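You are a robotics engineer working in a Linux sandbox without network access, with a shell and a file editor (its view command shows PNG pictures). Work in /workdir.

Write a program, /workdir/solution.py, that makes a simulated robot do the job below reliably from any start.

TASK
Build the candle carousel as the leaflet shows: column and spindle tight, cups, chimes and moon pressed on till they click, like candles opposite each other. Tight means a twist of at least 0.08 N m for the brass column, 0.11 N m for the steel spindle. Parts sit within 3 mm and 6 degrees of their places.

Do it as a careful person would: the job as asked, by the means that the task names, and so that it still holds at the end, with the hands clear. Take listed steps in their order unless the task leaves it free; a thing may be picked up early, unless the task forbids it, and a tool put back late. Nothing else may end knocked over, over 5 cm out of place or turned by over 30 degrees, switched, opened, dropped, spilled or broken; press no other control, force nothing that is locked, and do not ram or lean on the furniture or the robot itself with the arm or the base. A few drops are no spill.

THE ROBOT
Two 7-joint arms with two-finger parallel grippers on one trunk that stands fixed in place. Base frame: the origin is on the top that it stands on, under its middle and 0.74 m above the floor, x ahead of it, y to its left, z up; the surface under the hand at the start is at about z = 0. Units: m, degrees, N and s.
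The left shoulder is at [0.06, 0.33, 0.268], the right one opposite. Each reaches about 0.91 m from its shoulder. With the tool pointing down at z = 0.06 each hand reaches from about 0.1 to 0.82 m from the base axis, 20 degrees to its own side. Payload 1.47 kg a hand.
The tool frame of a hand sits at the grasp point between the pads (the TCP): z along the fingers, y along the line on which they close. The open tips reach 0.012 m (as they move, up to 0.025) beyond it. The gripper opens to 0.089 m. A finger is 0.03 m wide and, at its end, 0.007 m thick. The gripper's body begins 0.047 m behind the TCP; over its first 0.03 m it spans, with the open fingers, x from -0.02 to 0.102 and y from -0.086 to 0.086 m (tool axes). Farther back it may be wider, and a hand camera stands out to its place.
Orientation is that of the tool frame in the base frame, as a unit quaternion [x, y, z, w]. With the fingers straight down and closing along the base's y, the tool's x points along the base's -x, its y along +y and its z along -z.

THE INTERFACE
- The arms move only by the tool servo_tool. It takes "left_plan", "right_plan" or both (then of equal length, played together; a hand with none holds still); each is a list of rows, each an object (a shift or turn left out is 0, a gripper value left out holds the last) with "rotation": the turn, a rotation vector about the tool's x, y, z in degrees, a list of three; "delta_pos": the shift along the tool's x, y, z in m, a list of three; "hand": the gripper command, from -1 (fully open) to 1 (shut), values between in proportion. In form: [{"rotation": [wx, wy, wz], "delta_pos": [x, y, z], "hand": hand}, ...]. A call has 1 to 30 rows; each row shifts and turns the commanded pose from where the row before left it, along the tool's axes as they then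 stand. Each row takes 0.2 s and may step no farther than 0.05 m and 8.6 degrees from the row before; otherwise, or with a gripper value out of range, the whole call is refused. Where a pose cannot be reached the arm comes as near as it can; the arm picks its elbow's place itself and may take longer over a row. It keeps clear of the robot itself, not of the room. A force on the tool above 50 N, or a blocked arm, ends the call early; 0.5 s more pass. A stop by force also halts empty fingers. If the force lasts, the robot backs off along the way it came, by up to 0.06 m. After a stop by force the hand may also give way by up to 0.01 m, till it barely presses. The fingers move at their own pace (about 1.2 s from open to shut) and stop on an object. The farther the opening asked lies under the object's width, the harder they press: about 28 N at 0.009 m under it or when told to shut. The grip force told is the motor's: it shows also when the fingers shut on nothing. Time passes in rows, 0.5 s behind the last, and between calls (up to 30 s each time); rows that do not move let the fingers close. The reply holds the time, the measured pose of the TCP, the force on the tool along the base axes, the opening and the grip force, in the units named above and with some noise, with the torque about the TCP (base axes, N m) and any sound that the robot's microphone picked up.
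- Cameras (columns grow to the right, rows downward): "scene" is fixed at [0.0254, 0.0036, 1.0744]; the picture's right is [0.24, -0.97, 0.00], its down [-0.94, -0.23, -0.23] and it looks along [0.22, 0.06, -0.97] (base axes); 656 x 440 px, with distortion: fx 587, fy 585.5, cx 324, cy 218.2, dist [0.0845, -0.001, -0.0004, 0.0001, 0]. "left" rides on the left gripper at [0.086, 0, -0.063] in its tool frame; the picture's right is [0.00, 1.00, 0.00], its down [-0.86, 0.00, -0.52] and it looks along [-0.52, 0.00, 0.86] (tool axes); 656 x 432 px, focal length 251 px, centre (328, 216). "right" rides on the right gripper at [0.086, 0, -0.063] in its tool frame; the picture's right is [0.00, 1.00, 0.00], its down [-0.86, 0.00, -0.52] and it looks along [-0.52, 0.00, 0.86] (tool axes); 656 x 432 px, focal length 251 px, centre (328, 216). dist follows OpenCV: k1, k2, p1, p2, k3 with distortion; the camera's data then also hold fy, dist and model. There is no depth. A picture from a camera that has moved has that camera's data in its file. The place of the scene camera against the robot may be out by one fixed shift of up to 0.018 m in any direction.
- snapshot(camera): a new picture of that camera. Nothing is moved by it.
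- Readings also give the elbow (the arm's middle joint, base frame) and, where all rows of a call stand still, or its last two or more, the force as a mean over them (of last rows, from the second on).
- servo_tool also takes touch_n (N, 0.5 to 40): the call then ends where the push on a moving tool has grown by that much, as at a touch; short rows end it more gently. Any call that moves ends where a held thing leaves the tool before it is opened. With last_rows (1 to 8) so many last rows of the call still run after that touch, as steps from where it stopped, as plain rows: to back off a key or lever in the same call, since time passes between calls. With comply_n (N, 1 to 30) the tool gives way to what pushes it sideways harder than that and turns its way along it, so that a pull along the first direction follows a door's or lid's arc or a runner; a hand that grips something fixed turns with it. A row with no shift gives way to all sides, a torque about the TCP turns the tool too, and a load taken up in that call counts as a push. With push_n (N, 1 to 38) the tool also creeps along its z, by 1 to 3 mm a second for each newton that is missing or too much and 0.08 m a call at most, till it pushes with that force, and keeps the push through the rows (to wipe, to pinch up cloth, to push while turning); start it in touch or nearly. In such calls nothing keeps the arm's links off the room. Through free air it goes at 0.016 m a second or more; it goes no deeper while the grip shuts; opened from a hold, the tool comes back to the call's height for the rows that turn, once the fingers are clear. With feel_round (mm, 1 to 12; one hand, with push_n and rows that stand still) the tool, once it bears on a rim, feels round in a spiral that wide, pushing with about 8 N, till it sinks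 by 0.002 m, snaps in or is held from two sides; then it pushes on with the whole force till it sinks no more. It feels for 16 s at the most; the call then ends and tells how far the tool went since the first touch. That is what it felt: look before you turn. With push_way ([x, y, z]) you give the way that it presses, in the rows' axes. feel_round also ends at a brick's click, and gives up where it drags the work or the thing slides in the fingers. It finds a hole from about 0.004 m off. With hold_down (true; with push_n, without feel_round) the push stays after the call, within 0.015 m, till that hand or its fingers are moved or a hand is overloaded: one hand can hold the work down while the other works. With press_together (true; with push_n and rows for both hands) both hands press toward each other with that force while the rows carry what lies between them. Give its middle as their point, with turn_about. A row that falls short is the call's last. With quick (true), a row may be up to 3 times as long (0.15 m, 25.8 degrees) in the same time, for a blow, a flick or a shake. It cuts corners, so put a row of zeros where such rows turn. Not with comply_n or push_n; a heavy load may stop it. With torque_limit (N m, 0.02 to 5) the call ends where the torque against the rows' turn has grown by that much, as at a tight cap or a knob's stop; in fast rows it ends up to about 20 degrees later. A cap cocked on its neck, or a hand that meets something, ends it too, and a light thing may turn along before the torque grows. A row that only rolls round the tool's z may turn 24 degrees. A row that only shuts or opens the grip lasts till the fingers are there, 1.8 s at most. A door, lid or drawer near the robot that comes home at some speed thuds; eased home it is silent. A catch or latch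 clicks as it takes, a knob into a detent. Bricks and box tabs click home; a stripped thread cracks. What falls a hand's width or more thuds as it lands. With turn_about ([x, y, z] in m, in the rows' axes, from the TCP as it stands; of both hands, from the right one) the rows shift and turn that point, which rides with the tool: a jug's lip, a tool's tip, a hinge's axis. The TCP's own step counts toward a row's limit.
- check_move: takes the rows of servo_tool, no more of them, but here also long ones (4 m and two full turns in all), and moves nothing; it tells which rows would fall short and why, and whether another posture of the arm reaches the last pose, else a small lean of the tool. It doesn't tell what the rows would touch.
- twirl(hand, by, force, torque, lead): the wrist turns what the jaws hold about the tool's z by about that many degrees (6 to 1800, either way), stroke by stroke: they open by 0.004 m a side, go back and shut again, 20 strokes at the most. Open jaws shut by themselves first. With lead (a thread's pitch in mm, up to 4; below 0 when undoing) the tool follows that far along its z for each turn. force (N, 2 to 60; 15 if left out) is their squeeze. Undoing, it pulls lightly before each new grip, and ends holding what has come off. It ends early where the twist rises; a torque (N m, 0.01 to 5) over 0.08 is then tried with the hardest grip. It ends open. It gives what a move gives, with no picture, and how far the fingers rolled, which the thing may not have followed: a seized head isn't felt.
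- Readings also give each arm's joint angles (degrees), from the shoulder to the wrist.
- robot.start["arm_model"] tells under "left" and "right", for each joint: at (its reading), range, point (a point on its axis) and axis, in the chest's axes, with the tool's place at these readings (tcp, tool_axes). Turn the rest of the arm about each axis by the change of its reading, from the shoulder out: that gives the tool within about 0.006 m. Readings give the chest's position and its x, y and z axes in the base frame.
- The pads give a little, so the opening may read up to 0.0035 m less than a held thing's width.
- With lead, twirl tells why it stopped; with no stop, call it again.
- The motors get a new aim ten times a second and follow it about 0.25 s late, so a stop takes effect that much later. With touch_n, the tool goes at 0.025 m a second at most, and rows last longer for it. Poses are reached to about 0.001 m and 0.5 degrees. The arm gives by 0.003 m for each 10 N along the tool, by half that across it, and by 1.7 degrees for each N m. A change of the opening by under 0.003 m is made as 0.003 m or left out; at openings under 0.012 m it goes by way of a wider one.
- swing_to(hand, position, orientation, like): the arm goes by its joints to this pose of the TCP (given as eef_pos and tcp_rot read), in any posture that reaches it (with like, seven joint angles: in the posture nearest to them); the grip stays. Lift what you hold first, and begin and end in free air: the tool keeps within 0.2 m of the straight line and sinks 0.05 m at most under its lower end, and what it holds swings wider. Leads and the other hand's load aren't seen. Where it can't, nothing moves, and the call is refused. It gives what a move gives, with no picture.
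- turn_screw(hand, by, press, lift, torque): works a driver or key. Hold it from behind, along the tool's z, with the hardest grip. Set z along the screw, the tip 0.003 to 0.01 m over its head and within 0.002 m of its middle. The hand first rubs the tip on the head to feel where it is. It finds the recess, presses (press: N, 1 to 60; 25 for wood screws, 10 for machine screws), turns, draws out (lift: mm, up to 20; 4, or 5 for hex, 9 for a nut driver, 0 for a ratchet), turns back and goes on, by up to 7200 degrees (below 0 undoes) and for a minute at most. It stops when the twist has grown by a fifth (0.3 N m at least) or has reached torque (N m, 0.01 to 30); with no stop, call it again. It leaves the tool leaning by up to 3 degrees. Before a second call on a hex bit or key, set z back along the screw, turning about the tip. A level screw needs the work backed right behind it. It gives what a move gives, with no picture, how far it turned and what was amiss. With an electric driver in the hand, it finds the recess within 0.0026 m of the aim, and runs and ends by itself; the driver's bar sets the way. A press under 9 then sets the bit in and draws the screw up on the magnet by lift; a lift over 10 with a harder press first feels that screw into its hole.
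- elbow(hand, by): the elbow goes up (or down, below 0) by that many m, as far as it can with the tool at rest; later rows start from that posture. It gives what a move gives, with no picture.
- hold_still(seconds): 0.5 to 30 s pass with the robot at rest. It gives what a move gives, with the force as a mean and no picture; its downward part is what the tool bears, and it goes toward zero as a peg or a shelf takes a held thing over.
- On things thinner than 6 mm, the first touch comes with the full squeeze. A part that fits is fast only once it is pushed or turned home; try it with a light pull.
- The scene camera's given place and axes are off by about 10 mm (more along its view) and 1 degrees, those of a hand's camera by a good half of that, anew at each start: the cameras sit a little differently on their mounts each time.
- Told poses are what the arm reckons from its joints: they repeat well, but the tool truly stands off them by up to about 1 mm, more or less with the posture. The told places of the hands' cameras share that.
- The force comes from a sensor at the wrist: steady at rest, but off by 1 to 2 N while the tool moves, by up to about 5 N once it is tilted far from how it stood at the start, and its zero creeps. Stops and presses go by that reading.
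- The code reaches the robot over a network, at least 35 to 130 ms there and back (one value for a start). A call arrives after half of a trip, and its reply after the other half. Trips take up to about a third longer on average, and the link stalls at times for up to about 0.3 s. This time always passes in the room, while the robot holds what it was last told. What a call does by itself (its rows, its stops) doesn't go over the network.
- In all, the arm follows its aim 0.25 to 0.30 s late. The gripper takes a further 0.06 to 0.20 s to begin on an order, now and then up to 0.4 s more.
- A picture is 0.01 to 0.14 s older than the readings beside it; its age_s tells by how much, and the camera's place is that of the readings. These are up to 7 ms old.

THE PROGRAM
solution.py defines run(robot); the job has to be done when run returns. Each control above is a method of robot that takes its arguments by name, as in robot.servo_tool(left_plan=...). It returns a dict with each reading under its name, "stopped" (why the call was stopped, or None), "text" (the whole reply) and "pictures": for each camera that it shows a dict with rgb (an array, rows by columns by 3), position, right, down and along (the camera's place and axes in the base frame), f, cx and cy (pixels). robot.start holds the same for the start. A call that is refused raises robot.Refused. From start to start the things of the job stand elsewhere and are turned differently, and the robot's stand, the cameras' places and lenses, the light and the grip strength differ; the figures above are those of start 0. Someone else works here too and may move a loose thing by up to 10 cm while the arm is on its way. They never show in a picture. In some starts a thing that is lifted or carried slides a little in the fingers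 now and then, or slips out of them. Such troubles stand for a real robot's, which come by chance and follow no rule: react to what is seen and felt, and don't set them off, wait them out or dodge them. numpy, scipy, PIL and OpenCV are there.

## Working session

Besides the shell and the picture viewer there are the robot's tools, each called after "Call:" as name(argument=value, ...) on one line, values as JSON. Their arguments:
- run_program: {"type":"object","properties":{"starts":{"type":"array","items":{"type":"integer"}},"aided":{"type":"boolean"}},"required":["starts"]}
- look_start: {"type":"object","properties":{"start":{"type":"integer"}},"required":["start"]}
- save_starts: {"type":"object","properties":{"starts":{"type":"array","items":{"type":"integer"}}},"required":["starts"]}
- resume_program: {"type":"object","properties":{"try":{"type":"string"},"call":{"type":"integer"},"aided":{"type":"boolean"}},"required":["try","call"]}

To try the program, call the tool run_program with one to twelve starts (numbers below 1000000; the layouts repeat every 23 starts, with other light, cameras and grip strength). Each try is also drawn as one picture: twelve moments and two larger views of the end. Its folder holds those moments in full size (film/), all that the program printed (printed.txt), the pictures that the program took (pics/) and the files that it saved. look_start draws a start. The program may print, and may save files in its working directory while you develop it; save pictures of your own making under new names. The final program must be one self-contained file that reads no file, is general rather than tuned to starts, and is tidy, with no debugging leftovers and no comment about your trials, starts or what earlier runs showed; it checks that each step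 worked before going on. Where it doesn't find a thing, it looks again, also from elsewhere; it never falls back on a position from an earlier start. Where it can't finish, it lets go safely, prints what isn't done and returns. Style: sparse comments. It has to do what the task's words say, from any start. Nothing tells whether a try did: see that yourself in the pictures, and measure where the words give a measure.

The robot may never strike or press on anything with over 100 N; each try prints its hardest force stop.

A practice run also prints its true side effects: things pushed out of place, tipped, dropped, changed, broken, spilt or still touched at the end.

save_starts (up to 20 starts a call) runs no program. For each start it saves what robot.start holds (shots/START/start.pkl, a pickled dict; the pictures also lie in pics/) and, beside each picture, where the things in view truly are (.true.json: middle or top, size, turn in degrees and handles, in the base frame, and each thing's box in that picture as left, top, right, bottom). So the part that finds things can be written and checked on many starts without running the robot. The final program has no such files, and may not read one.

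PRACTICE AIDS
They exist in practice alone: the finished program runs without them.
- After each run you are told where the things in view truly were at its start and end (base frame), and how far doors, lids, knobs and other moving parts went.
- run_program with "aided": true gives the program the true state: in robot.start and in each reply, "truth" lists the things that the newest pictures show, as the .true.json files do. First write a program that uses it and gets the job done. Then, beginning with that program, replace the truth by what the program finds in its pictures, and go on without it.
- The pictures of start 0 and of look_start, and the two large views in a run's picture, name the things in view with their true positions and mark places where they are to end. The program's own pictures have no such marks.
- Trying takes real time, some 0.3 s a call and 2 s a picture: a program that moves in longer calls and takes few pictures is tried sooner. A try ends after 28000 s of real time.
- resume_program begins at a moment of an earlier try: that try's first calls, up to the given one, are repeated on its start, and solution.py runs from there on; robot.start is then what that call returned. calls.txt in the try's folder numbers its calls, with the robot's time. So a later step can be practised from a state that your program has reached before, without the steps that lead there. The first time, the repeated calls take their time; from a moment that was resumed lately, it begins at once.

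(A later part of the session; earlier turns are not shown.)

```bash
cd /workdir && cat dev/src/l_cell.py
```

```text
# ---------------------------------------------------------------- the job

# Where each hand looks to survey its side of the table: x, the distance to its side, and the heading toward the middle.
SURVEY = [(0.32, 0.04, 20), (0.3, 0.04, 110), (0.33, 0.24, 80), (0.3, 0.27, 0), (0.45, 0.27, 0), (0.4, 0.25, -60),
          (0.24, 0.2, 170), (0.11, 0.16, 160), (0.15, 0.44, 170)]
PECKS = np.vstack([circle(0, 0, n=1), circle(0.55 * MM, 0, n=5)[[0, 2, 4, 1, 3]], circle(MM, 0, n=7)[[1, 4, 0, 3, 6, 2, 5]]])


class Cell(Scene):
    def __init__(self, robot):
        super().__init__()
        self.robot, self.clicked, self.failures, self.rng = robot, False, 0, np.random.default_rng(0)
        self.last_seen = None
        self.hands = {name: Hand(self, name, robot.start["arm_model"][name]) for name in HANDS}
        for hand in self.hands.values():
            hand.read(robot.start)

    def call(self, name, **arguments):
        reply = getattr(self.robot, name)(**arguments)
        self.clicked |= any(sound in str(reply.get("heard")) for sound in ("snap", "click"))
        if "left_eef_pos" in reply:
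            for hand in self.hands.values():
                hand.read(reply)
        for hand in self.hands.values():
            if hand.held and (hand.opening < hand.grasp.width / 2 or "left the tool" in str(reply["stopped"])):
                part, hand.held, hand.aim = hand.held, None, hand.T
                self.parts.remove(part)
                self.last_seen = part.middle() * (1, 1, 0)
                raise Trouble(f"the {part.kind} slipped out of the fingers")
        return reply

    def luck(self):
        """After failures, choices are varied."""
        return self.rng.random() * min(self.failures, 3) * 0.4

    def nearest(self, point):
        return sorted(self.hands.values(), key=lambda hand: norm(hand.arm.shoulder - point))

    # ------------------------------------------------------------ looking

    def look(self, hand, points, distance, heading=None, leans=(0, 20), unlike=(), subjects=()):
        if heading is None:
            heading = yaw_of(hand.T @ inv(DOWN)) + 100 * self.luck()
        options = viewpoints(hand, np.atleast_2d(points), distance, heading, leans, unlike, subjects)
        for number, (T, way) in enumerate(itertools.islice(options, 7)):
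            if hand.travel(way, 12 if number < 5 else 60):
                if apart(T, hand.T)[0] > 0.003:
                    hand.line(T)
                return hand.snap()
        return None

    def look_round(self, points, distance, count, subjects=(), leans=(0, 20, 40)):
        """Views of the points from several sides."""
        views = []
        for hand in self.nearest(np.atleast_2d(points).mean(0)):
            if len(views) < count:
                hand.other.park(np.atleast_2d(points).mean(0))
            while len(views) < count:
                view = self.look(hand, points, distance, None, leans, [v.eye() for v in views], subjects)
                if not view:
                    break
                views.append(view)
        return views

    def scan(self, hand, looks, distance, turned=0):
        hand.other.park()
        hand.jaws(WIDE)
        for x, aside, heading in looks:
            if aside * hand.side < self.wall.T[1, 3]:
                if view := self.look(hand, (x, aside * hand.side, 0.02), distance, turned - heading * hand.side, (0,)):
                    yield view

    def survey(self):
        left, right = self.hands.values()
        views = [hand.snap() for hand in (left, right)]
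        for hand, view in zip((left, right), views):
            hand.calibrate(view)
        self.locate_wall(views)
        for turned in (0, 40, -40):
            views = list(self.scan(right, SURVEY, 0.27, turned))
            for view in self.scan(left, SURVEY, 0.27, turned):
                views.append(view)
                self.locate_wall(views[-4:])
            if self.locate_fixtures(views):
                self.locate_wall(views)
                return self.search(views)
        raise Trouble("the base and the boards weren't found")

    def inspect(self, part):
        """Measures a loose part anew from close by, or forgets it if it isn't there; gives it and the views."""
        views = self.look_round(part.skin(24), 0.12 + part.shape.radius, 2, [part])
        self.parts.remove(part)
        self.last_seen = part.middle()
        search = self.searching(views, KINDS[part.kind][0])
        best = self.judge(search, part.kind, part.shape, part.T)
        if views and (best.merit < 0.7 or tilt_of(best.T) > 8):
            best = self.match(search, [part.kind], part.middle(), best)
        if best.merit < 0.45 or self.taken(best.skin()):
            return None, views
        self.parts.append(best)
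        return best, views

    def search(self, views=(), kind=None):
        """Looks for missing parts in the views and round the last place; for the kind also all over, ever closer."""
        def more_views():
            yield views
            if self.last_seen is not None:
                yield self.look_round(self.last_seen * (1, 1, 0) + 0.03 * EZ, 0.26, 4)
            first = self.last_seen if self.last_seen is not None else -EY
            for distance, looks in ((0.24, [(x, y, 50 + heading) for x, y, heading in SURVEY]),
                                    (0.19, [(x, y, heading) for y in (0.08, 0.24, 0.4) for x in (0.1, 0.27, 0.44)
                                            for heading in (0, 120)])):
                for hand in self.nearest(first):
                    if kind and not self.loose(kind):
                        yield list(self.scan(hand, looks, distance, 100 * self.luck()))

        batches = more_views()
        while self.missing() and (batch := next(batches, None)) is not None:
            known = list(self.parts)
            if batch:
                self.identify(batch)
            for part in [part for part in self.parts if part not in known and part.merit < 0.68]:
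                self.inspect(part)
        self.last_seen = None

    def check_carousel(self, views):
        """Measures the carousel anew, and looks for it if it isn't where it was."""
        base, before = self.base, self.base.T
        fit([(view, base) for view in views], {base: doubt((2, 2, 0.2), (0.03, 0.03, 0.7))}, self.solids(), (4, 3, 2, 1.5))
        merit, weight = rating(views, base, self.solids())
        if merit < 0.45 and weight > 0.2:
            base.T = before
            return False
        self.settle()
        return True

    def find_carousel(self):
        views = self.look_round(self.base.middle(), 0.33 + self.top() / 2, 3, self.parts)
        found, ratings = self.locate_base(views).T, {}
        for yaw in sorted(range(0, 360, 90), key=lambda yaw: apart(found @ turn(EZ, yaw), self.base.T)[1]):
            self.base.T = found @ turn(EZ, yaw)
            self.settle()
            ratings[yaw] = sum(rating(views, part, self.solids(), 2)[0] for part in self.parts if part.host) - 0.05 * len(ratings)
        self.base.T = found @ turn(EZ, max(ratings, key=ratings.get))
        if not self.check_carousel(views):
            raise Trouble("the carousel wasn't found")

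    def host_doubt(self, host):
        if host.kind == "hub":
            return doubt((0.8, 0.8, 0.6), (2.5, 2.5, 6), shift(*HUB_PIVOT))
        return host.doubt((0.9, 0.9, 0.6), 0.2, 2 if host.kind == "bar" else 0.4)

    def face_hub(self, hub, views):
        """The hub turns freely, so its turn is sought widely."""
        def merit(T):
            return rating(views, Body(hub.shape, T), self.solids(hub, *self.fitted("vane")), 1.5)[0]

        hub.T = max((hub.T @ turn(EZ, yaw) for yaw in (0, *range(-35, 36, 5))), key=merit)

    def follow_slide(self, hand, views):
        """Takes over where the held part is seen, if it has slid or turned between the pads."""
        part, pads = hand.held, frame(hand.grasp.T[:3, :3], hand.grasp.centre)
        others = self.solids(part)

        def refined(T):
            seen = Part(part.kind, T)
            fit([(view, seen) for view in views], {seen: hand.grasp.doubt(2, 4), **view_doubts(views[1:], 1.2)}, others)
            seen.merit = rating(views, seen, others)[0]
            return seen

        best = refined(part.T)
        if best.merit < 0.6:
            slides = itertools.product(np.arange(-8, 9, 4) * MM, np.arange(-4, 17, 4) * MM, range(-24, 25, 8))
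            tries = [part.T @ pads @ shift(x, 0, z) @ turn(EY, a) @ inv(pads) for x, z, a in slides]
            tries.sort(key=lambda T: -rating(views[:1], Body(part.shape, T), others, 3)[0])
            best = max([best, *map(refined, tries[:4])], key=lambda seen: seen.merit + 0.1 * (seen is best))
        distance, turned = apart(part.T @ pads, best.T @ pads)
        if distance > 0.002 or turned > 2:
            part.T, hand.grip = best.T, inv(hand.tool) @ best.T
        return best.merit

    def measure(self, hand, views, host, earlier):
        """Measures how the part sits in the hand, and where its host is, in the frame of the first view."""
        part = hand.held
        doubts = {part: hand.grasp.doubt(1.5, 3), host: self.host_doubt(host),
                  **view_doubts(views[1:], 1.5), **view_doubts(earlier, 0.3)}
        fit([(view, part) for view in views] + [(view, host) for view in (*views, *earlier)], doubts, self.solids())
        hand.grip = inv(hand.tool) @ part.T
        self.keep_turn(host)
        return rating(views, part, self.solids())[0]

    def see_host(self, host, view):
        if host.kind == "hub":
            self.face_hub(host, [view])
        fit([(view, host)], {host: self.host_doubt(host)}, self.solids())
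        self.keep_turn(host)

    # ------------------------------------------------------------ fetching

    def choose(self, kind):
        """A loose part of the kind, freshly seen."""
        for _ in range(4):
            if not self.loose(kind):
                self.search((), kind)
            if not self.loose(kind):
                break
            part, views = self.inspect(min(self.loose(kind), key=lambda p: abs(p.T[1, 3]) - (15 < tilt_of(p.T) < 45) + self.luck()))
            if part:
                return part, views
            self.search(views)
        raise Trouble(f"no {kind} was found")

    def approach(self, hand, part, grasp, run):
        """Goes the last stretch to the grasp, feeling its way, and closes."""
        goal = part.T @ grasp.T
        hand.line(goal @ shift(0, 0, -min(run, 0.025)), step=0.015)
        hand.backing = run
        if hand.line(goal, step=0.005, touch_n=6):
            if apart(goal, hand.tool)[0] > 0.003:
                raise Trouble(f"the fingers met something on their way to the {part.kind}")
            hand.move(-0.0006 * goal[:3, 2])
        hand.close_on(part, grasp)

    def pick(self, hand, part, views, grasp, way, run):
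        hand.withdraw()
        hand.jaws(grasp.wide)
        hand.follow(way)
        hand.line(part.T @ grasp.T @ shift(0, 0, -run))
        view, before = hand.snap(), part.middle()
        fit([(v, part) for v in (view, *views)], {part: part.doubt(1.5, 2, 3), **view_doubts(views, 0.6)},
            self.solids(), (4, 3, 2, 1.5))
        merit, weight = rating([view], part, self.solids())
        if norm(part.middle() - before) > 0.004 or merit < 0.35 and weight > 0.3:
            raise Trouble(f"the {part.kind} isn't where it was")
        self.approach(hand, part, grasp, run)
        if Space(hand).sweep([moved(hand.T, 0.004 * EZ), moved(hand.T, 0.15 * EZ)], hand.opening) > 0:
            hand.backing = 0.0
        hand.move((0.003 if hand.backing else 0.018) * EZ, step=0.004)
        hand.withdraw()
        self.follow_slide(hand, [hand.snap()])

    def hand_over(self, giver):
        taker, part = giver.other, giver.held
        taker.park()
        plan = cheapest(meetings(giver, part, giver.grasp, giver.grip, fitting_costs(taker, part)), 3)
        if not plan:
            raise Trouble(f"the {part.kind} can't be handed over")
        _, hold, tool, way = plan
        giver.follow(way)
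        giver.line(tool)
        views = [giver.snap()]
        self.follow_slide(giver, views)
        goal = part.T @ hold.T
        taker.jaws(hold.wide)
        taker.follow(Space(taker).way([goal @ shift(0, 0, -0.05), goal], hold.wide, margin=0.001))
        seen = Part(part.kind, part.T)
        for run in (0.05, 0.022):
            taker.line(seen.T @ hold.T @ shift(0, 0, -run))
            taker.backing = 0.05 - run
            views.append(taker.snap())
            fit([(view, seen) for view in views], {seen: seen.doubt(1.5, 2, 2), **view_doubts(views[:1], 1.2)},
                self.solids(part), (5, 4, 3, 2, 1.5))
        self.approach(taker, seen, hold, 0.022)
        giver.let_go()
        giver.backing, taker.backing = 0.05, 0.0
        self.parts[self.parts.index(part)] = seen
        giver.withdraw()
        self.follow_slide(taker, [taker.snap()])
        return taker

    def fetch(self, kind):
        """Brings a part of the kind into a hand that can fit it and gives that hand, or only lays it out better."""
        part, views = self.choose(kind)

        def direct(hand):
            fitting = fitting_costs(hand, part)
            for cost, hold, *rest in picks(hand, part, holds_of(kind), lambda hold: fitting(hold) < np.inf):
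                yield cost + fitting(hold), hold, *rest

        def indirect(hand):
            def usable(grasp):
                return grasp.fits(part.shape) and any(takeovers(kind, grasp, inv(grasp.T), fitting))

            fitting = fitting_costs(hand.other, part)
            for cost, grasp, *rest in itertools.islice(picks(hand, part, pinches_of(part), usable), 6):
                if meeting := next(meetings(hand, part, grasp, inv(grasp.T), fitting), None):
                    yield cost + meeting[0], grasp, *rest

        def anyhow(hand):
            return picks(hand, part, pinches_of(part), lambda grasp: grasp.fits(part.shape))

        def dragging(hand):
            return drags(hand, part)

        hands = [hand for hand in self.nearest(part.middle()) if norm(hand.arm.shoulder - part.middle()) < 0.85]
        for (options, tries), hand in itertools.product(((direct, 6), (indirect, 3), (anyhow, 6), (dragging, 3)), hands):
            hand.other.park(part.middle())
            if plan := cheapest(options(hand), tries):
                if options is dragging:
                    return self.drag(hand, part, *plan[1:])
                self.pick(hand, part, views, *plan[1:])
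                return hand if options is direct else self.hand_over(hand) if options is indirect else self.set_down(hand)
        raise Trouble(f"the {kind} lies where it can't be grasped")

    def drag(self, hand, part, tool, by, way):
        hand.withdraw()
        hand.jaws(0)
        hand.follow(way)
        hand.line(moved(tool, 0.008 * EZ), step=0.02, rest=2)
        lowest = apply(tool, hand.gripper().shape.corners)[:, 2].min() - self.floor(part.middle())
        if hand.line(moved(tool, -lowest * EZ), step=0.0015, touch_n=4):
            hand.move(by, step=0.004)
            part.T = moved(part.T, by)
        hand.withdraw()

    def set_down(self, hand):
        """Lays what the hand holds on an open spot, upright if it can."""
        space, load, part = Space(hand), hand.load(), hand.held
        level = [aligning(part.T[:3, 2], EZ) @ frame(hand.T[:3, :3]), frame(hand.T[:3, :3]),
                 aligning(hand.T[:3, 2], -EZ) @ frame(hand.T[:3, :3])]
        attitude = next(T for T in level if T[2, 2] < -0.6)
        spots = np.array([(x, y * hand.side, 0) for x in np.arange(0.2, 0.47, 0.02) for y in np.arange(0.04, 0.4, 0.02)])
        spots[:, 2] = self.floor(spots)
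        room = np.minimum(self.openness(spots, part), 0.075) - 0.05 * norm(spots - (0.34, 0.18 * hand.side, 0))
        best = [spots[i] for i in np.argsort(-room) if spots[i, 2] != 0.014][:12]
        for spot, yaw in itertools.product(best, (0, 90, -90, 180)):
            T = turn(EZ, yaw) @ attitude
            lowest = np.vstack([apply(T @ load.T, load.shape.corners), apply(T, hand.gripper().shape.corners)])[:, 2].min()
            T = moved(T, spot + (0.006 - lowest) * EZ - apply(T, load.middle()) * (1, 1, 0))
            if (way := space.way([T], hand.grasp.wide, load)) and hand.travel(way):
                hand.line(T, step=0.02, rest=2)
                hand.move(-0.03 * EZ, step=0.002, touch_n=3)
                hand.let_go()
                return hand.withdraw()
        raise Trouble(f"there is no place to lay the {part.kind} down")

    # ------------------------------------------------------------ fitting

    def bring(self, hand):
        """Carries the part over a seat, and gives the host, the seat and a view of them."""
        part = hand.held
        for _ in range(4):
            plan = cheapest(seatings(hand, part, hand.grasp, hand.grip), 5)
            if not plan:
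                raise Trouble(f"the {part.kind} can't be fitted in this grip")
            _, host, seat, way = plan
            planned = host.T @ seat @ inv(hand.grip)
            hand.follow(way)
            view = hand.snap()
            if not self.check_carousel([view]):
                self.set_down(hand)
                self.find_carousel()
                raise Trouble("the carousel wasn't where it had been")
            self.follow_slide(hand, [view])
            self.see_host(host, view)
            view.screens.append(Body(part.shape, part.T))
            distance, turned = apart(planned, host.T @ seat @ inv(hand.grip))
            if distance < 0.006 and turned < 9:
                return host, seat, view
            self.settle()
        raise Trouble("the carousel doesn't stand still")

    def insert(self, hand, host, seat, offsets):
        """Lowers the part at each of the offsets until it is home, or on its thread; tells whether it is."""
        joint, goal = JOINTS[hand.held.kind], host.T @ seat @ inv(hand.grip)
        up, left = (host.T @ seat)[:3, 2], joint.clear * MM
        for offset in offsets:
            T = moved(goal, offset)
            hand.line(moved(T, (left + 0.003) * up), step=0.005, rest=2)
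            hand.zero, self.clicked = hand.force, False
            hand.line(moved(T, -0.002 * up), step=0.0015, touch_n=4)
            left = (hand.tool[:3, 3] - goal[:3, 3]) @ up
            if not joint.torque and (joint.click or MM < left < joint.mouth * MM):
                hand.shove(T, 10)
                left = (hand.tool[:3, 3] - goal[:3, 3]) @ up
            if left < joint.mouth * MM and joint.click:
                hand.shove(T, 40)
                if not self.clicked:
                    raise Trouble(f"the {hand.held.kind} didn't click")
            if self.clicked or left < (joint.mouth if joint.torque else 1.8) * MM:
                return True
            hand.move(0.003 * up, step=0.003)
        hand.line(moved(goal, (joint.clear + 6) * MM * up), step=0.005)
        return False

    def bites(self, hand, axis):
        """Gives the part its first turn without letting go, and tries with a light pull whether its thread holds."""
        def spin(degrees, lead=0.0):
            turns = np.linspace(0, degrees, int(abs(degrees) / 8.4) + 2)[1:]
            hand.servo([shift(*axis, -lead * a / 360) @ turn(EZ, -a) @ shift(*-axis) @ hand.aim for a in turns])

        hand.other.park()
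        hand.move(0.0008 * EZ, rest=2)
        back = hand.free_roll(-1)
        spin(back)
        hand.move(-0.0008 * EZ)
        stroke = hand.free_roll(1)
        spin(stroke, 0.0008)
        hand.move(0.0026 * EZ, step=0.001, rest=3)
        pulling = hand.force[2]
        if pulling < hand.zero[2] - 1.5:
            hand.move(0.3 * MM * (pulling - hand.zero[2]) * EZ)
            return True
        hand.move(0.014 * EZ, step=0.005)
        spin(-stroke - back)
        return False

    def screw(self, hand, part, axis):
        """Turns the part home stroke by stroke, until the wrist feels well over the twist that is asked for."""
        grasp, needed = hand.grasp, JOINTS[part.kind].torque
        hand.line(moved(pointing(yaw_of(hand.T @ inv(DOWN))), (*axis, hand.tool[2, 3])), step=0.004)
        for _ in range(20):
            hand.roll(hand.free_roll(-1), rest=2)
            zero = hand.moment[2]
            hand.jaws(0)
            if abs(hand.opening - grasp.width) > 0.003:
                break
            stroke = hand.free_roll(1)
            hand.roll(stroke - 20, 0.0008, rest=2, torque_limit=0.09)
            twists = [hand.moment[2] - zero]
            while len(twists) < 14 and max(twists) < needed + 0.08 and (len(twists) < 3 or max(twists[-3:]) > 0.045):
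                hand.roll(3, rest=2)
                twists.append(hand.moment[2] - zero)
            hand.jaws(grasp.wide)
            if max(twists) > needed + 0.04 and np.median(twists[-3:]) > 0.06:
                return
        hand.jaws(grasp.wide)
        raise Trouble(f"the {part.kind} didn't get tight")

    def sits(self, part, views):
        """Whether the views show a part in its seat."""
        seen, host = Part(part.kind, part.T), Part(part.host.kind, part.host.T)
        others = self.solids(part, part.host)
        fit([(view, body) for view in views for body in (seen, host)],
            {seen: seen.doubt(2.5, 3, 4), host: self.host_doubt(host), **view_doubts(views[1:], 1.2)}, others, (5, 3, 2, 1.5))
        miss = inv(part.seat) @ inv(host.T) @ seen.T
        merit = rating(views, seen, [*others, host])[0]
        if merit < 0.4 or norm(miss[:3, 3]) > 0.0025 or tilt_of(miss) > 6 or part.kind == "bar" and abs(yaw_of(miss)) > 4:
            return False
        part.T = part.host.T @ inv(host.T) @ seen.T
        self.keep_turn(part)
        self.settle()
        return True

    def place(self, hand):
        part, watcher, joint = hand.held, hand.other, JOINTS[hand.held.kind]
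        watcher.park()
        host, seat, high = self.bring(hand)
        hand.line(moved(host.T @ seat @ inv(hand.grip), (joint.clear + 6) * MM * EZ), step=0.025)
        mouth = apply(host.T @ seat, lathe((0.006, joint.clear * MM), (0.006, joint.clear * MM + 0.012), n=6))
        eyes = [apply(hand.T, hand.camera[:3, 3])]
        for offsets in (PECKS[:4], PECKS[[0, 4, 5, 6, 7]], PECKS[[0, 8, 9, 10, 11, 12]], PECKS[:6]):
            watched = self.look(watcher, mouth, 0.17, -90 * watcher.side, (40, 25, 55), eyes[:1] + eyes[1:][-1:], [part, host])
            views = [hand.snap()] + [watched] * bool(watched)
            eyes += [view.eye() for view in views[1:]]
            self.follow_slide(hand, views)
            if self.measure(hand, views, host, [high]) < 0.3:
                raise Trouble(f"the {part.kind} isn't in the hand as it was")
            axis = (host.T @ seat)[:2, 3]
            if self.insert(hand, host, seat, offsets) and (not joint.torque or self.bites(hand, axis)):
                break
        else:
            raise Trouble(f"the {part.kind} didn't go in")
        hand.let_go()
        views = [watcher.snap()] if watched and not joint.torque else []
        if joint.torque:
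            self.screw(hand, part, axis)
        self.attach(part, host, seat)
        watcher.park()
        hand.move(0.02 * EZ, step=0.008)
        hand.withdraw()
        if not self.sits(part, [hand.snap(), *views]):
            self.recheck(part)

    def recheck(self, part):
        """Takes a closer look at a part that should be in its seat; if it isn't, it counts as loose again."""
        views = self.look_round(part.skin(24), 0.19, 3, [part], (30, 10, 45))
        self.check_carousel(views)
        for hub in self.fitted("hub"):
            self.face_hub(hub, views)
            self.keep_turn(hub)
            self.settle()
        if not self.sits(part, views):
            part.host = None
            raise Trouble(f"the {part.kind} isn't in its seat")

    def recover(self):
        for hand in self.hands.values():
            if not hand.held:
                hand.park()
        for hand in self.hands.values():
            if hand.held:
                hand.withdraw()
                self.set_down(hand)
                hand.park()

    def build(self):
        self.survey()
        while self.unfitted():
            kind = self.unfitted()[0]
            try:
                if self.failures:
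                    self.recover()
                    self.search()
                holder = self.fetch(kind) or self.fetch(kind) or self.fetch(kind)
                if not holder:
                    raise Trouble(f"the {kind} doesn't come to lie well")
                self.place(holder)
                self.failures = 0
            except Trouble as trouble:
                self.failures += 1
                if self.failures > 7:
                    raise
                print(f"{kind}: {trouble}; trying again")


def run(robot):
    cell = Cell(robot)
    try:
        cell.build()
    except Trouble as trouble:
        print(f"Giving up: {trouble}. Not fitted: {', '.join(cell.unfitted())}.")
    try:
        cell.recover()
    except Trouble as trouble:
        print(f"The hands could not be cleared: {trouble}.")
```

```bash
cd /workdir && cat dev/src/c_parts.py dev/src/i_scene.py dev/src/j_grasp.py
```

```text
# ---------------------------------------------------------------- the parts and the gripper (sizes in mm)

def base_plan():
    pins = [rod(2.6, 13, 22.6, x=58 * np.cos(a), y=58 * np.sin(a), n=12) for a in np.radians([45, 135, 225, 315])]
    rings = [(circle(r, 14, n=64), EZ, tone) for r, tone in ((72.3, 1), (70, -1), (19.8, 1), (17.5, -1))]
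    return [lathe((77.8, 2.5), (77.8, 9.6), (72.5, 14), n=96), rod(2.9, 13, 24.6, n=12), *pins], rings, 0, 2


def bar_plan():
    pins = [rod(2.4, 6, 17.7, x=x, n=10) for x in (-41, 41)]
    holes = [(circle(4, 13.5, n=16), EZ, 0), (circle(4, 0, n=16), -EZ, 0)]
    return [block((-48.3, 48.3), (-5.6, 5.6), (0, 6.7)), rod(8.8, 0, 13.5), *pins], holes


def hub_plan():
    turns = [turn(EZ, 72 * k) for k in range(5)]
    sockets = [apply(T, block((12.9, 24.7), (-5.9, 5.9), (5, 19.2))) for T in turns]
    mouths = [(apply(T, square(3.15, 19.2, 18.8)), EZ, -1) for T in turns]
    return [rod(25.9, 3.6, 6.6, n=48), rod(9.1, 0, 21.7), rod(2.5, 20, 33.3, n=12), *sockets], mouths


def vane_plan():
    outline = ((12.5, 5.2), (54.3, 15.5), (60.6, 14.8), (65.9, 10.3), (71, 3.2))
    blade = [(x, side * half, z) for x, half in outline for side in (-1, 1) for z in (-0.6, 0.6)]
    return [block((-2.7, 2.7), (-2.9, 2.9), (-13.8, 1)), block((-2.7, 13.1), (-2.9, 2.9), (0, 13)),
            apply(shift(0, 0, 6.75) @ turn(EX, 28), blade)], ()


def moon_plan():
    outer, inner = np.radians(np.linspace(52, 310, 13)), np.radians(np.linspace(76.5, 285.5, 13))
    outer = np.c_[2.2 + 13.8 * np.cos(outer), 30.9 + 13.8 * np.sin(outer)]
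    inner = np.c_[8.1 + 11.1 * np.cos(inner), 31 + 11.1 * np.sin(inner)]
    crescent = [[(x, y, z) for x, z in (*outer[k:k + 2], *inner[k:k + 2]) for y in (-1.73, 1.73)] for k in range(12)]
    return [rod(6.83, 0, 15.6), *crescent], [bore()]


def bore(r=3.0):
    return circle(r, 0, n=12), -EZ, -1


def plan_of(name):
    """The convex pieces, the marks, the tone and the sample spacing."""
    return {
        "base": base_plan, "bar": bar_plan, "hub": hub_plan, "vane": vane_plan, "moon": moon_plan,
        "column": lambda: ([rod(8.85, 0, 74.5), rod(3.85, 74, 87.5, n=16), lathe((2.7, 86), (2.7, 97.5), (1.7, 98.5), n=16)],
                           [bore()]),
        "spindle": lambda: ([lathe((8.05, 0), (8.05, 39), (2.9, 51)), lathe((1.9, 50), (1.9, 69.8), (0.9, 71.7), n=12)],
                            [bore()]),
        "chime": lambda: ([lathe((16.75, 0), (16.75, 1), (15.85, 5), (12.8, 10.5), (6.8, 15.4), n=32), rod(5.9, 14, 27.7)],
                          [bore(), (circle(6, 0), -EZ, 1)]),
        "cup": lambda: ([rod(8.45, 0, 12), rod(16, 11.4, 13, n=32), rod(9.8, 12, 27.5)],
                        [bore(), (circle(7.2, 27.5, n=24), EZ, 0)]),
        "candle": lambda: ([lathe((6.4, 0), (6.4, 93.7), (2.3, 99.3))], (), 0, 1.6),
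        "board": lambda: ([block((-145, 145), (-120, 120), (17.5, 18))], (), 1, 5),
        "leaflet": lambda: ([np.vstack([block((x, x + 1), (-210.5, 210.5), (z,)) for x, z in ((0, 0.5), (146, 258))])],
                            (), 1, 7),
        "finger": lambda: ([np.vstack([block((-15.1, 15.1), (0.15, 7), (-37, -1.3)), block((-13.9, 13.9), (0.15, 7), (-0.1,))]),
                            block((-7.4, 7.4), (6, 13.7), (-37, -10.5))], (), -1),
    }[name]()


@functools.cache
def shape_of(kind, above=-99):
    """The shape of a thing, or what shows of it above a level when it stands in a hole."""
    pieces, *rest = plan_of(kind.split()[-1])
    return Shape([np.maximum(piece, (-999, -999, above)) for piece in pieces], *rest)


# Each kind of part: its material, how many there are, and its level at the top of a board's hole.
KINDS = {"hub": ("brass", 1, None), "cup": ("brass", 4, None), "column": ("brass", 1, 10), "moon": ("brass", 1, None),
         "chime": ("copper", 2, None), "purple candle": ("purple", 2, 14), "bar": ("black", 1, None),
         "vane": ("pale", 5, -1.5), "white candle": ("pale", 2, 14), "spindle": ("dull", 1, 10)}


def knuckle_angle(opening):
    return np.arccos((opening / 2 - 0.009) / 0.055) - np.arctan2(42.04, 35.46)


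def tip_of(opening):
    """How far the finger tips reach beyond the TCP."""
    a = knuckle_angle(opening)
    return 0.012 + 0.03546 * np.sin(a) + 0.04204 * (np.cos(a) - 1)


@functools.cache
def gripper_shape(millimetres, camera=True):
    """Two pads, two backings, then the links, the body, the camera and the wrist."""
    h, tip = millimetres / 2, tip_of(millimetres * MM) / MM
    knee = apply(turn(EX, np.degrees(knuckle_angle(millimetres * MM))), (0, 45, 18))[1:] + (35, -91)

    def link(half, r, *joints):
        return np.vstack([circle(r, x, y, z, n=8)[:, [2, 0, 1]] for y, z in joints for x in (-half, half)])

    finger = [block((-15.2, 15.2), (h, h + 7), (tip - 40, tip)), block((-7.5, 7.5), (h + 6, h + 14), (tip - 42, tip - 10)),
              link(15, 8, (20, -76), (h + 11, tip - 46)), link(9, 9, (h + 11, tip - 46), (h + 26, tip - 61)),
              link(9, 9, (35, -91), knee, (h + 26, tip - 61))]
    body = [np.vstack([block((-22, 28), (-44, 44), (-47,)), block((-24, 30), (-53, 53), (-70,)),
                       lathe((38, -100), (38, -150), n=12), block((-24, 24), (-53, 53), (-120,))]),
            block((-58, -30), (-18, 18), (-128, -83)), block((76, 108), (-16, 16), (-104, -68)),
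            np.vstack([block((30,), (-14, 14), (-132, -112)), block((95,), (-14, 14), (-108, -88))]),
            rod(40, -280, -150, n=8)]
    return Solid([p * (1, side, 1) for p in finger for side in (1, -1)] + body[:5 if camera else 2])


# ---------------------------------------------------------------- what is where

def slab(xs, ys, zs, spacing=400):
    return Body(Solid([block(xs, ys, zs)], spacing))


def easel(T, half):
    return Body(Solid([np.vstack([block((-1, 260), (-half, half), (0,)), block((145, 150), (-half, half), (260,))])], 30), T)


def side_wall(y):
    return Body(slab((-900, 900), (0, 500), (0, 1500)).shape, shift(y=y))


def back_wall(x):
    return Body(slab((0, 500), (-900, 900), (0, 1500)).shape, shift(x))


def merit_of(part):
    return part.merit


def view_doubts(views, mm):
    return {view.error: doubt(mm, 0.12) for view in views}


class Part(Body):
    """A part that is fitted has a host, and a seat in the host's frame."""

    def __init__(self, kind, T, shape=None):
        super().__init__(shape or shape_of(kind), T)
        self.kind, self.merit, self.host, self.seat = kind, 0.0, None, None

    def doubt(self, mm, tilt, yaw):
        return doubt(mm, (tilt, tilt, yaw if self.shape.turned else 1e-3), shift(*self.shape.middle))


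class Scene:
    def __init__(self):
        self.parts, self.boards, self.base = [], [], None
        self.room = [slab((-300, 900), (-900, 900), (-50, 0)), slab((-120, 85), (-60, 60), (0, 135), 12),
                     slab((-110, 25), (-30, 30), (0, 900), 40)]
        self.wall, self.back, self.leaflet = side_wall(0.45), back_wall(0.66), easel(shift(0.46), 400)
        self.clutter = [slab((100, 550), (-500, 455), (0, 110), 60)]

    @property
    def fixtures(self):
        return [*self.room, self.wall, self.back, self.leaflet, *self.boards, *self.clutter]

    def solids(self, *without):
        return [body for body in (*self.boards, self.leaflet, *self.parts) if body not in without]

    def fitted(self, kind):
        return [part for part in self.parts if part.kind == kind and (part.host or part is self.base)]

    def loose(self, kind):
        return [part for part in self.parts if part.kind == kind and not part.host]

    def missing(self):
        return [kind for kind, (_, count, _) in KINDS.items() if sum(part.kind == kind for part in self.parts) < count]

    def unfitted(self):
        return [kind for kind in JOINTS for _ in range(KINDS[kind][1] - len(self.fitted(kind)))]

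    def level(self):
        """The height that no loose part reaches, wherever it is put."""
        return 0.018 + max([0.05] + [2 * shape_of(kind).middle[2] for kind in self.unfitted()])

    def top(self):
        return max(part.skin()[:, 2].max() for part in self.parts if part.host or part is self.base)

    def floor(self, points):
        """Height of the surface under each point."""
        height = np.zeros(points.shape[:-1])
        for board in self.boards:
            height[(np.abs(apply(inv(board.T), points)[..., :2]) < (0.145, 0.12)).all(-1)] = 0.018
        if self.base:
            height[norm(points[..., :2] - self.base.T[:2, 3]) < 0.075] = 0.014
        return height

    def openness(self, points, part):
        """How far the points lie, seen from above, from the other parts, the boards' edges and the robot."""
        rims = [body.skin() for body in (*self.solids(part), *self.room[1:])]
        rims += [circle(0.065, 0, 0.06, y) for y in (-0.33, 0.33)]
        return cKDTree(np.vstack(rims)[:, :2]).query(points[..., :2])[0]

    def seats(self, kind):
        """The places still free for a kind of part, as hosts and poses on them."""
        joint = JOINTS[kind]
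        hosts = self.fitted(joint.host)
        if joint.host == "cup":
            bar = inv(self.fitted("bar")[0].T)
            hosts = [cup for cup in hosts if (np.prod(apply(bar, cup.T[:3, 3])[:2]) > 0) == (kind == "purple candle")]
        spots = [turn(EZ, bearing) @ shift(joint.radius * MM, 0, joint.level * MM) for bearing in joint.bearings]
        return [(host, spot) for host in hosts for spot in spots
                if not any(part.host is host and norm(part.seat[:3, 3] - spot[:3, 3]) < 0.006 for part in self.parts)]

    def attach(self, part, host, seat):
        part.host, part.seat = host, seat if part.shape.turned else shift(*seat[:3, 3])
        self.parts.append(self.parts.pop(self.parts.index(part)))
        self.settle()

    def settle(self):
        for part in self.parts:
            if part.host:
                part.T = part.host.T @ part.seat

    def keep_turn(self, part):
        """Takes over how the bar or the hub is seen to be turned on its seat."""
        seen = inv(part.host.T) @ part.T if part.host else None
        if part.kind == "bar":
            part.seat = upright(part.seat[:3, 3], yaw_of(seen))
        if part.kind == "hub":
            part.seat = frame(seen[:3, :3], apply(part.seat, HUB_PIVOT) - seen[:3, :3] @ HUB_PIVOT)

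    def locate_wall(self, views):
        """The side wall is where wood on the table meets paler plaster above it."""
        search, ys = Search(views, "paper"), np.arange(0.42, 0.85, 0.004)
        foot = np.stack(np.meshgrid(np.linspace(0.15, 0.7, 24), ys, [0.0]), -1)[:, :, 0]
        steps = [search.tint(i, foot + 0.012 * EZ) - search.tint(i, foot - 0.012 * EY) for i in range(len(views))]
        steps = np.clip(np.hstack(steps), -0.3, 0.8)
        step = np.nansum(steps, 1) / (np.isfinite(steps).sum(1) + 10)
        if step.max() > 0.2:
            self.wall = side_wall(ys[step > 0.8 * step.max()].mean() - 0.018)

    def locate_base(self, views):
        search = Search(views, "black", [self.leaflet])
        base = Part("base", search.standing(shape_of("base"), (0.12, 0.52), (-0.3, 0.25))[0])
        fit([(view, base) for view in views], {base: doubt((8, 8, 0.01), 0.01)}, reaches=(6, 4, 3))
        search, yaws = Search(views, "brass"), np.arange(0, 90, 1.5)
        pins = np.array([apply(base.T @ turn(EZ, yaw + 45), circle(0.058, 0.019, n=4)) for yaw in yaws])
        glint = np.hstack([search.tint(i, pins) for i in range(len(views))])
        base.T = base.T @ turn(EZ, yaws[np.nansum(np.abs(glint - np.nanmedian(glint)).clip(max=1), 1).argmax()])
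        return base

    def locate_fixtures(self, views):
        """Finds the base, the boards and the leaflet, and with them where the cameras truly sit."""
        base, pine, paper = self.locate_base(views), Search(views, "pine"), Search(views, "paper")
        things = [Body(shape_of("board"), pine.standing(shape_of("board"), (0.2, 0.47), ys)[0])
                  for ys in ((0.03, 0.5), (-0.55, -0.05))]
        things += [Body(shape_of("leaflet"), paper.standing(shape_of("leaflet"), (0.42, 0.62), (-0.3, 0.3))[0]), base]
        doubts = {thing: doubt((10, 10, 0.2), (0.03, 0.03, 3)) for thing in things}
        doubts.update({view.mount: doubt(6, 0.7) for view in views})
        fit([(view, thing) for view in views for thing in (*things, *view.fingers)], {**doubts, **view_doubts(views, 0.3)},
            reaches=(9, 6, 4, 3, 2, 1.5), most=140)
        if min(rating(views, thing)[0] for thing in things) < 0.55:
            return False
        self.boards = [Body(Solid([block((-145, 145), (-120, 120), (0, 18))], 12), thing.T) for thing in things[:2]]
        self.leaflet, self.base, self.clutter, self.parts = easel(things[2].T, 213), base, [], [base]
        self.back = back_wall(self.leaflet.T[0, 3] + 0.185)
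        return True

    def judge(self, search, kind, shape, T):
        """A part of the kind fitted to the views from T, with its merit."""
        part, others = Part(kind, T, shape), self.solids()
        fit([(view, part) for view in search.views], {part: part.doubt((4, 4, 2), 6, 6)}, others, (4, 2.5, 1.5), 140)
        merit, weight = rating(search.views, part, others)
        gap = abs(hovering(shape, part.T[None], self.floor)[0])
        part.merit = merit * min(1, search.parted(part, others) / 0.5) * weight / (weight + 0.2)
        part.merit += 0.03 * (tilt_of(part.T) < 8) - min(0.1, 20 * max(0, gap - 0.002))
        return part

    def match(self, search, kinds, seed, known=None):
        """The likeliest part at the seed; one that is known already is also tried turned about."""
        tries = [(kind, *guess) for kind in kinds for guess in search.lying(kind, seed, self.floor)]
        if known:
            tries += [(known.kind, shape_of(known.kind), T) for T in search.spun(shape_of(known.kind), known.T)]
        best = max([*(self.judge(search, *guess) for guess in tries), *[known] * bool(known)], key=merit_of, default=None)
        if best and best.merit > 0.4 and best is not known and best.shape is shape_of(best.kind):
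            over = jogged(best.T[None], best.shape.skin.mean(0), np.r_[0, 0, 0, np.pi * best.T[:3, 0]][None])[0]
            best = max(best, self.judge(search, best.kind, best.shape, over), key=merit_of)
        return best

    def taken(self, points):
        """Whether a good share of the points lies in a part that is known."""
        return any(np.mean(part.shape.depth(apply(inv(part.T), points)).min(-1) < 0.004) > 0.35
                   for part in self.parts if part is not self.base)

    def searching(self, views, material):
        return Search(views, material, [self.leaflet, self.wall, self.back, *self.room[1:]])

    def identify(self, views):
        """Looks in the views for every part that is missing."""
        def wanted(seed):
            return [kind for kind in self.missing() if KINDS[kind][0] == material and not self.taken(seed)]

        def accept(part, least):
            if part.merit > least and part.kind in self.missing() and not self.taken(part.skin()):
                self.parts.append(part)

        for material in dict.fromkeys(KINDS[kind][0] for kind in self.missing()):
            search, doubtful = self.searching(views, material), []
            for seed in search.seeds(self.floor, (-0.03, self.back.T[0, 3] - 0.04), (-0.6, self.wall.T[1, 3]))[:25]:
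                part = self.match(search.near(seed), wanted(seed), seed)
                if part:
                    accept(part, 0.66)
                    doubtful.append([seed, part])
            for most in (6, 3, 3):
                doubtful = sorted((pair for pair in doubtful if wanted(pair[0])), key=lambda pair: -pair[1].merit)
                for pair in doubtful[:most]:
                    seed, part = pair
                    if kinds := wanted(seed):
                        pair[1] = self.match(search.near(seed), kinds, seed, part if part.kind in kinds else None) or part
                        accept(pair[1], 0.62)
            for seed, part in sorted(doubtful, key=lambda pair: -pair[1].merit):
                accept(part, 0.38)


# ---------------------------------------------------------------- how parts are held and joined (sizes in mm)

# A part goes on its host at a level, at a radius and at one of the bearings, turned by any multiple of yaw.
# It first meets the host at the height clear over its seat, and has entered once it is lower than mouth.
Joint = collections.namedtuple("Joint", "host level radius bearings yaw clear mouth click torque", defaults=(False, 0))
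JOINTS = {
    "column": Joint("base", 14, 0, [0], 30, 10.6, 6.5, torque=0.08),
    "bar": Joint("column", 75, 0, [0], 90, 23.5, 10),
    "spindle": Joint("bar", 14.3, 0, [0], 30, 9.2, 8.9, torque=0.11),
    "chime": Joint("bar", 6.7, 41, [0, 180], 15, 11, 7, click=True),
    "cup": Joint("base", 14, 58, [45, 135, 225, 315], 15, 9.5, 6, click=True),
    "purple candle": Joint("cup", 13, 0, [0], 15, 14.5, 11),
    "white candle": Joint("cup", 13, 0, [0], 15, 14.5, 11),
    "hub": Joint("spindle", 54.7, 0, [0], 30, 17.7, 13),
    "vane": Joint("hub", 20.7, 18.8, [0, 72, 144, 216, 288], 360, 12.5, 10),
    "moon": Joint("hub", 21.7, 0, [0], 20, 11.6, 7, click=True),
}
HUB_PIVOT = np.array([0, 0, 0.0177])

# Where the fingers can close on a part: the middle, the axis (r for any radius), the width, and how far past
# the middle the tips may reach.
PINCHES = {
    "column": [((0, 0, z), "r", 17.7, (2, 5)) for z in (12, 28, 55)],
    "bar": [((0, 0, 6.7), "z", 13.5, (2, 6)), ((0, 0, 9), "y", 17.6, (0, 5)),
            *(((x, 0, 3.4), axis, width, (0, 2.4)) for x in (-24, 24) for axis, width in (("y", 11.2), ("z", 6.7))),
            *(((x, 0, 3.4), "y", 11.2, (0, 2.4)) for x in (-42, 42))],
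    "spindle": [((0, 0, z), "r", 16.1, (2, 5)) for z in (8, 25)],
    "chime": [((0, 0, 22), "r", 12.3, (2, 4.5)), ((0, 0, 2), "r", 33.5, (1, 5))],
    "cup": [((0, 0, z), "r", width, (2, 4.5)) for z, width in ((21, 19.2), (5.5, 16.9), (12, 32))],
    "candle": [((0, 0, z), "r", 12.8, (2, 4.5)) for z in (20, 45, 75)],
    "hub": [((0, 0, 28), "r", 6, (2, 4.5)), ((0, 0, 5), "r", 51.8, (2, 6))],
    "vane": [*(((x, 0, 6.75), "blade", 1.4, (-8, -4, 1)) for x in (42, 56)), ((8, 0, 6.5), "z", 13, (0, 2)),
             ((0, 0, -8.5), "x", 5.6, (1, 4)), ((0, 0, -8.5), "y", 5.8, (1, 4)), ((5.2, 0, 11), "x", 15.8, (1.8,))],
    "moon": [((0, 0, 7), "r", 13.7, (2, 4.5)), ((-7, 0, 33), "y", 3.5, (0, 6))],
}

# The grasps in which a part can be fitted: middle, axis and width, the tool's lean, offset and depth, and a cost.
HOLDS = {
    "column": [((0, 0, 62), "r", 17.7, 0, 0, 11, 0)],
    "bar": [*(((0, 0, 7.5), "y", 17.6, lean, offset, depth, cost) for lean, offset, depth, cost in
              ((0, 0, 5.5, 0), (0, 9, 5.5, 0.3), (0, -9, 5.5, 0.3), (20, -4, 2, 0.6), (-20, 4, 2, 0.6))),
            *(((x, 0, 4), "y", 11.2, 0, 0, 2.8, 1) for x in (27, -27))],
    "spindle": [((0, 0, 29), "r", 16.1, 0, 0, 11, 0)],
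    "chime": [((0, 0, 22), "r", 12.3, 0, 0, 5.6, 0)],
    "cup": [((0, 0, 21), "r", 19.2, 0, 5, 6.9, 0)],
    "candle": [((0, 0, 83), "r", 12.8, 0, 0, 11, 0)],
    "hub": [((0, 0, 28), "r", 6, 0, 0, 5.4, 0)],
    "vane": [((5, 0, 9), "y", 5.8, 30, -9.6, 4.4, 0), ((5, 0, 9), "y", 5.8, -27, 2.9, 1.7, 0),
             *(((5.2, 0, 11), "x", 15.8, -28, offset, 1.8, 2) for offset in (0, 9, -9))],
    "moon": [((-7, 0, 30), "y", 3.5, 0, 7, 13.4, 0)],
}
CLOSING = {"x": [turn(EZ, 90)], "y": [np.eye(4)], "z": [turn(EX, 90)], "blade": [turn(EX, 118)],
           "r": [turn(EZ, a) for a in range(0, 360, 15)]}


class Grasp:
    """The tool in a part's frame; grasps of one family differ only by a turn about the part's axis."""

    def __init__(self, centre, attitude, width, offset, depth, flip, cost, family=None):
        self.centre, self.width, self.cost, self.family = np.array(centre) * MM, width * MM, cost, family
        self.wide, self.loose = max(self.width + 0.01, 0.014), max(self.width + 0.008, 0.0135)
        place = shift(offset * MM, 0, tip_of(self.width) - depth * MM)
        self.T = shift(*self.centre) @ attitude @ place @ np.diag([flip, flip, 1, 1]) @ DOWN

    def fits(self, shape):
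        """Whether the fingers can come in and close without meeting the rest of the part."""
        local = apply(inv(self.T), shape.skin)
        shut, wide = gripper_shape(round(self.width / MM + 2)), gripper_shape(round(self.wide / MM))
        return shut.depth(local).min() > 0 and min(wide.depth(local + back * EZ).min() for back in (0, 0.02)) > MM

    def doubt(self, mm, degrees):
        """A held part can slide along the pads and turn between them, and hardly otherwise."""
        return doubt((mm, 0.25, mm), (0.7, degrees, 0.7), frame(self.T[:3, :3], self.centre))


@functools.cache
def holds_of(kind):
    return [Grasp(centre, closing @ turn(EY, lean), width, offset, depth, flip, cost, (number, flip))
            for number, (centre, axis, width, lean, offset, depth, cost) in enumerate(HOLDS[kind.split()[-1]])
            for closing in CLOSING[axis] for flip in (1, -1)]


def pinches_of(part):
    """All grasps from above on the part as it lies."""
    up, grasps = part.T[2, :3], []
    level = np.degrees(np.arctan2(up[1], up[0]))
    for centre, axis, width, depths in PINCHES[part.kind.split()[-1]]:
        spins = range(0, 180, 30) if abs(up[2]) > 0.85 else (0, -20, 20)
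        for closing in [turn(EZ, level + spin) for spin in spins] if axis == "r" else CLOSING[axis]:
            for attitude in (closing @ turn(EY, lean) for lean in range(0, 360, 15)):
                if up @ attitude[:3, 2] > 0.55:
                    grasps += [Grasp(centre, attitude, width, offset, depth, flip, abs(offset) / 40 + (max(depths) - depth) / 10)
                               for offset in (-11, 0, 11) for depth in depths for flip in (1, -1)]
    return grasps


def clearance(a, b):
    """The room between two bodies."""
    return min(one.shape.depth(apply(inv(one.T), two.skin())).min() for one, two in ((a, b), (b, a)))


def cramped(spare, enough=0.005):
    return 2 * max(0, 1 - spare / enough)


def cheapest(options, tries):
    """The cheapest of the first few options, each of which begins with its cost."""
    return min(itertools.islice(options, tries), key=lambda option: option[0], default=None)


def ranked(options):
    return sorted(options, key=lambda option: option[0])
```

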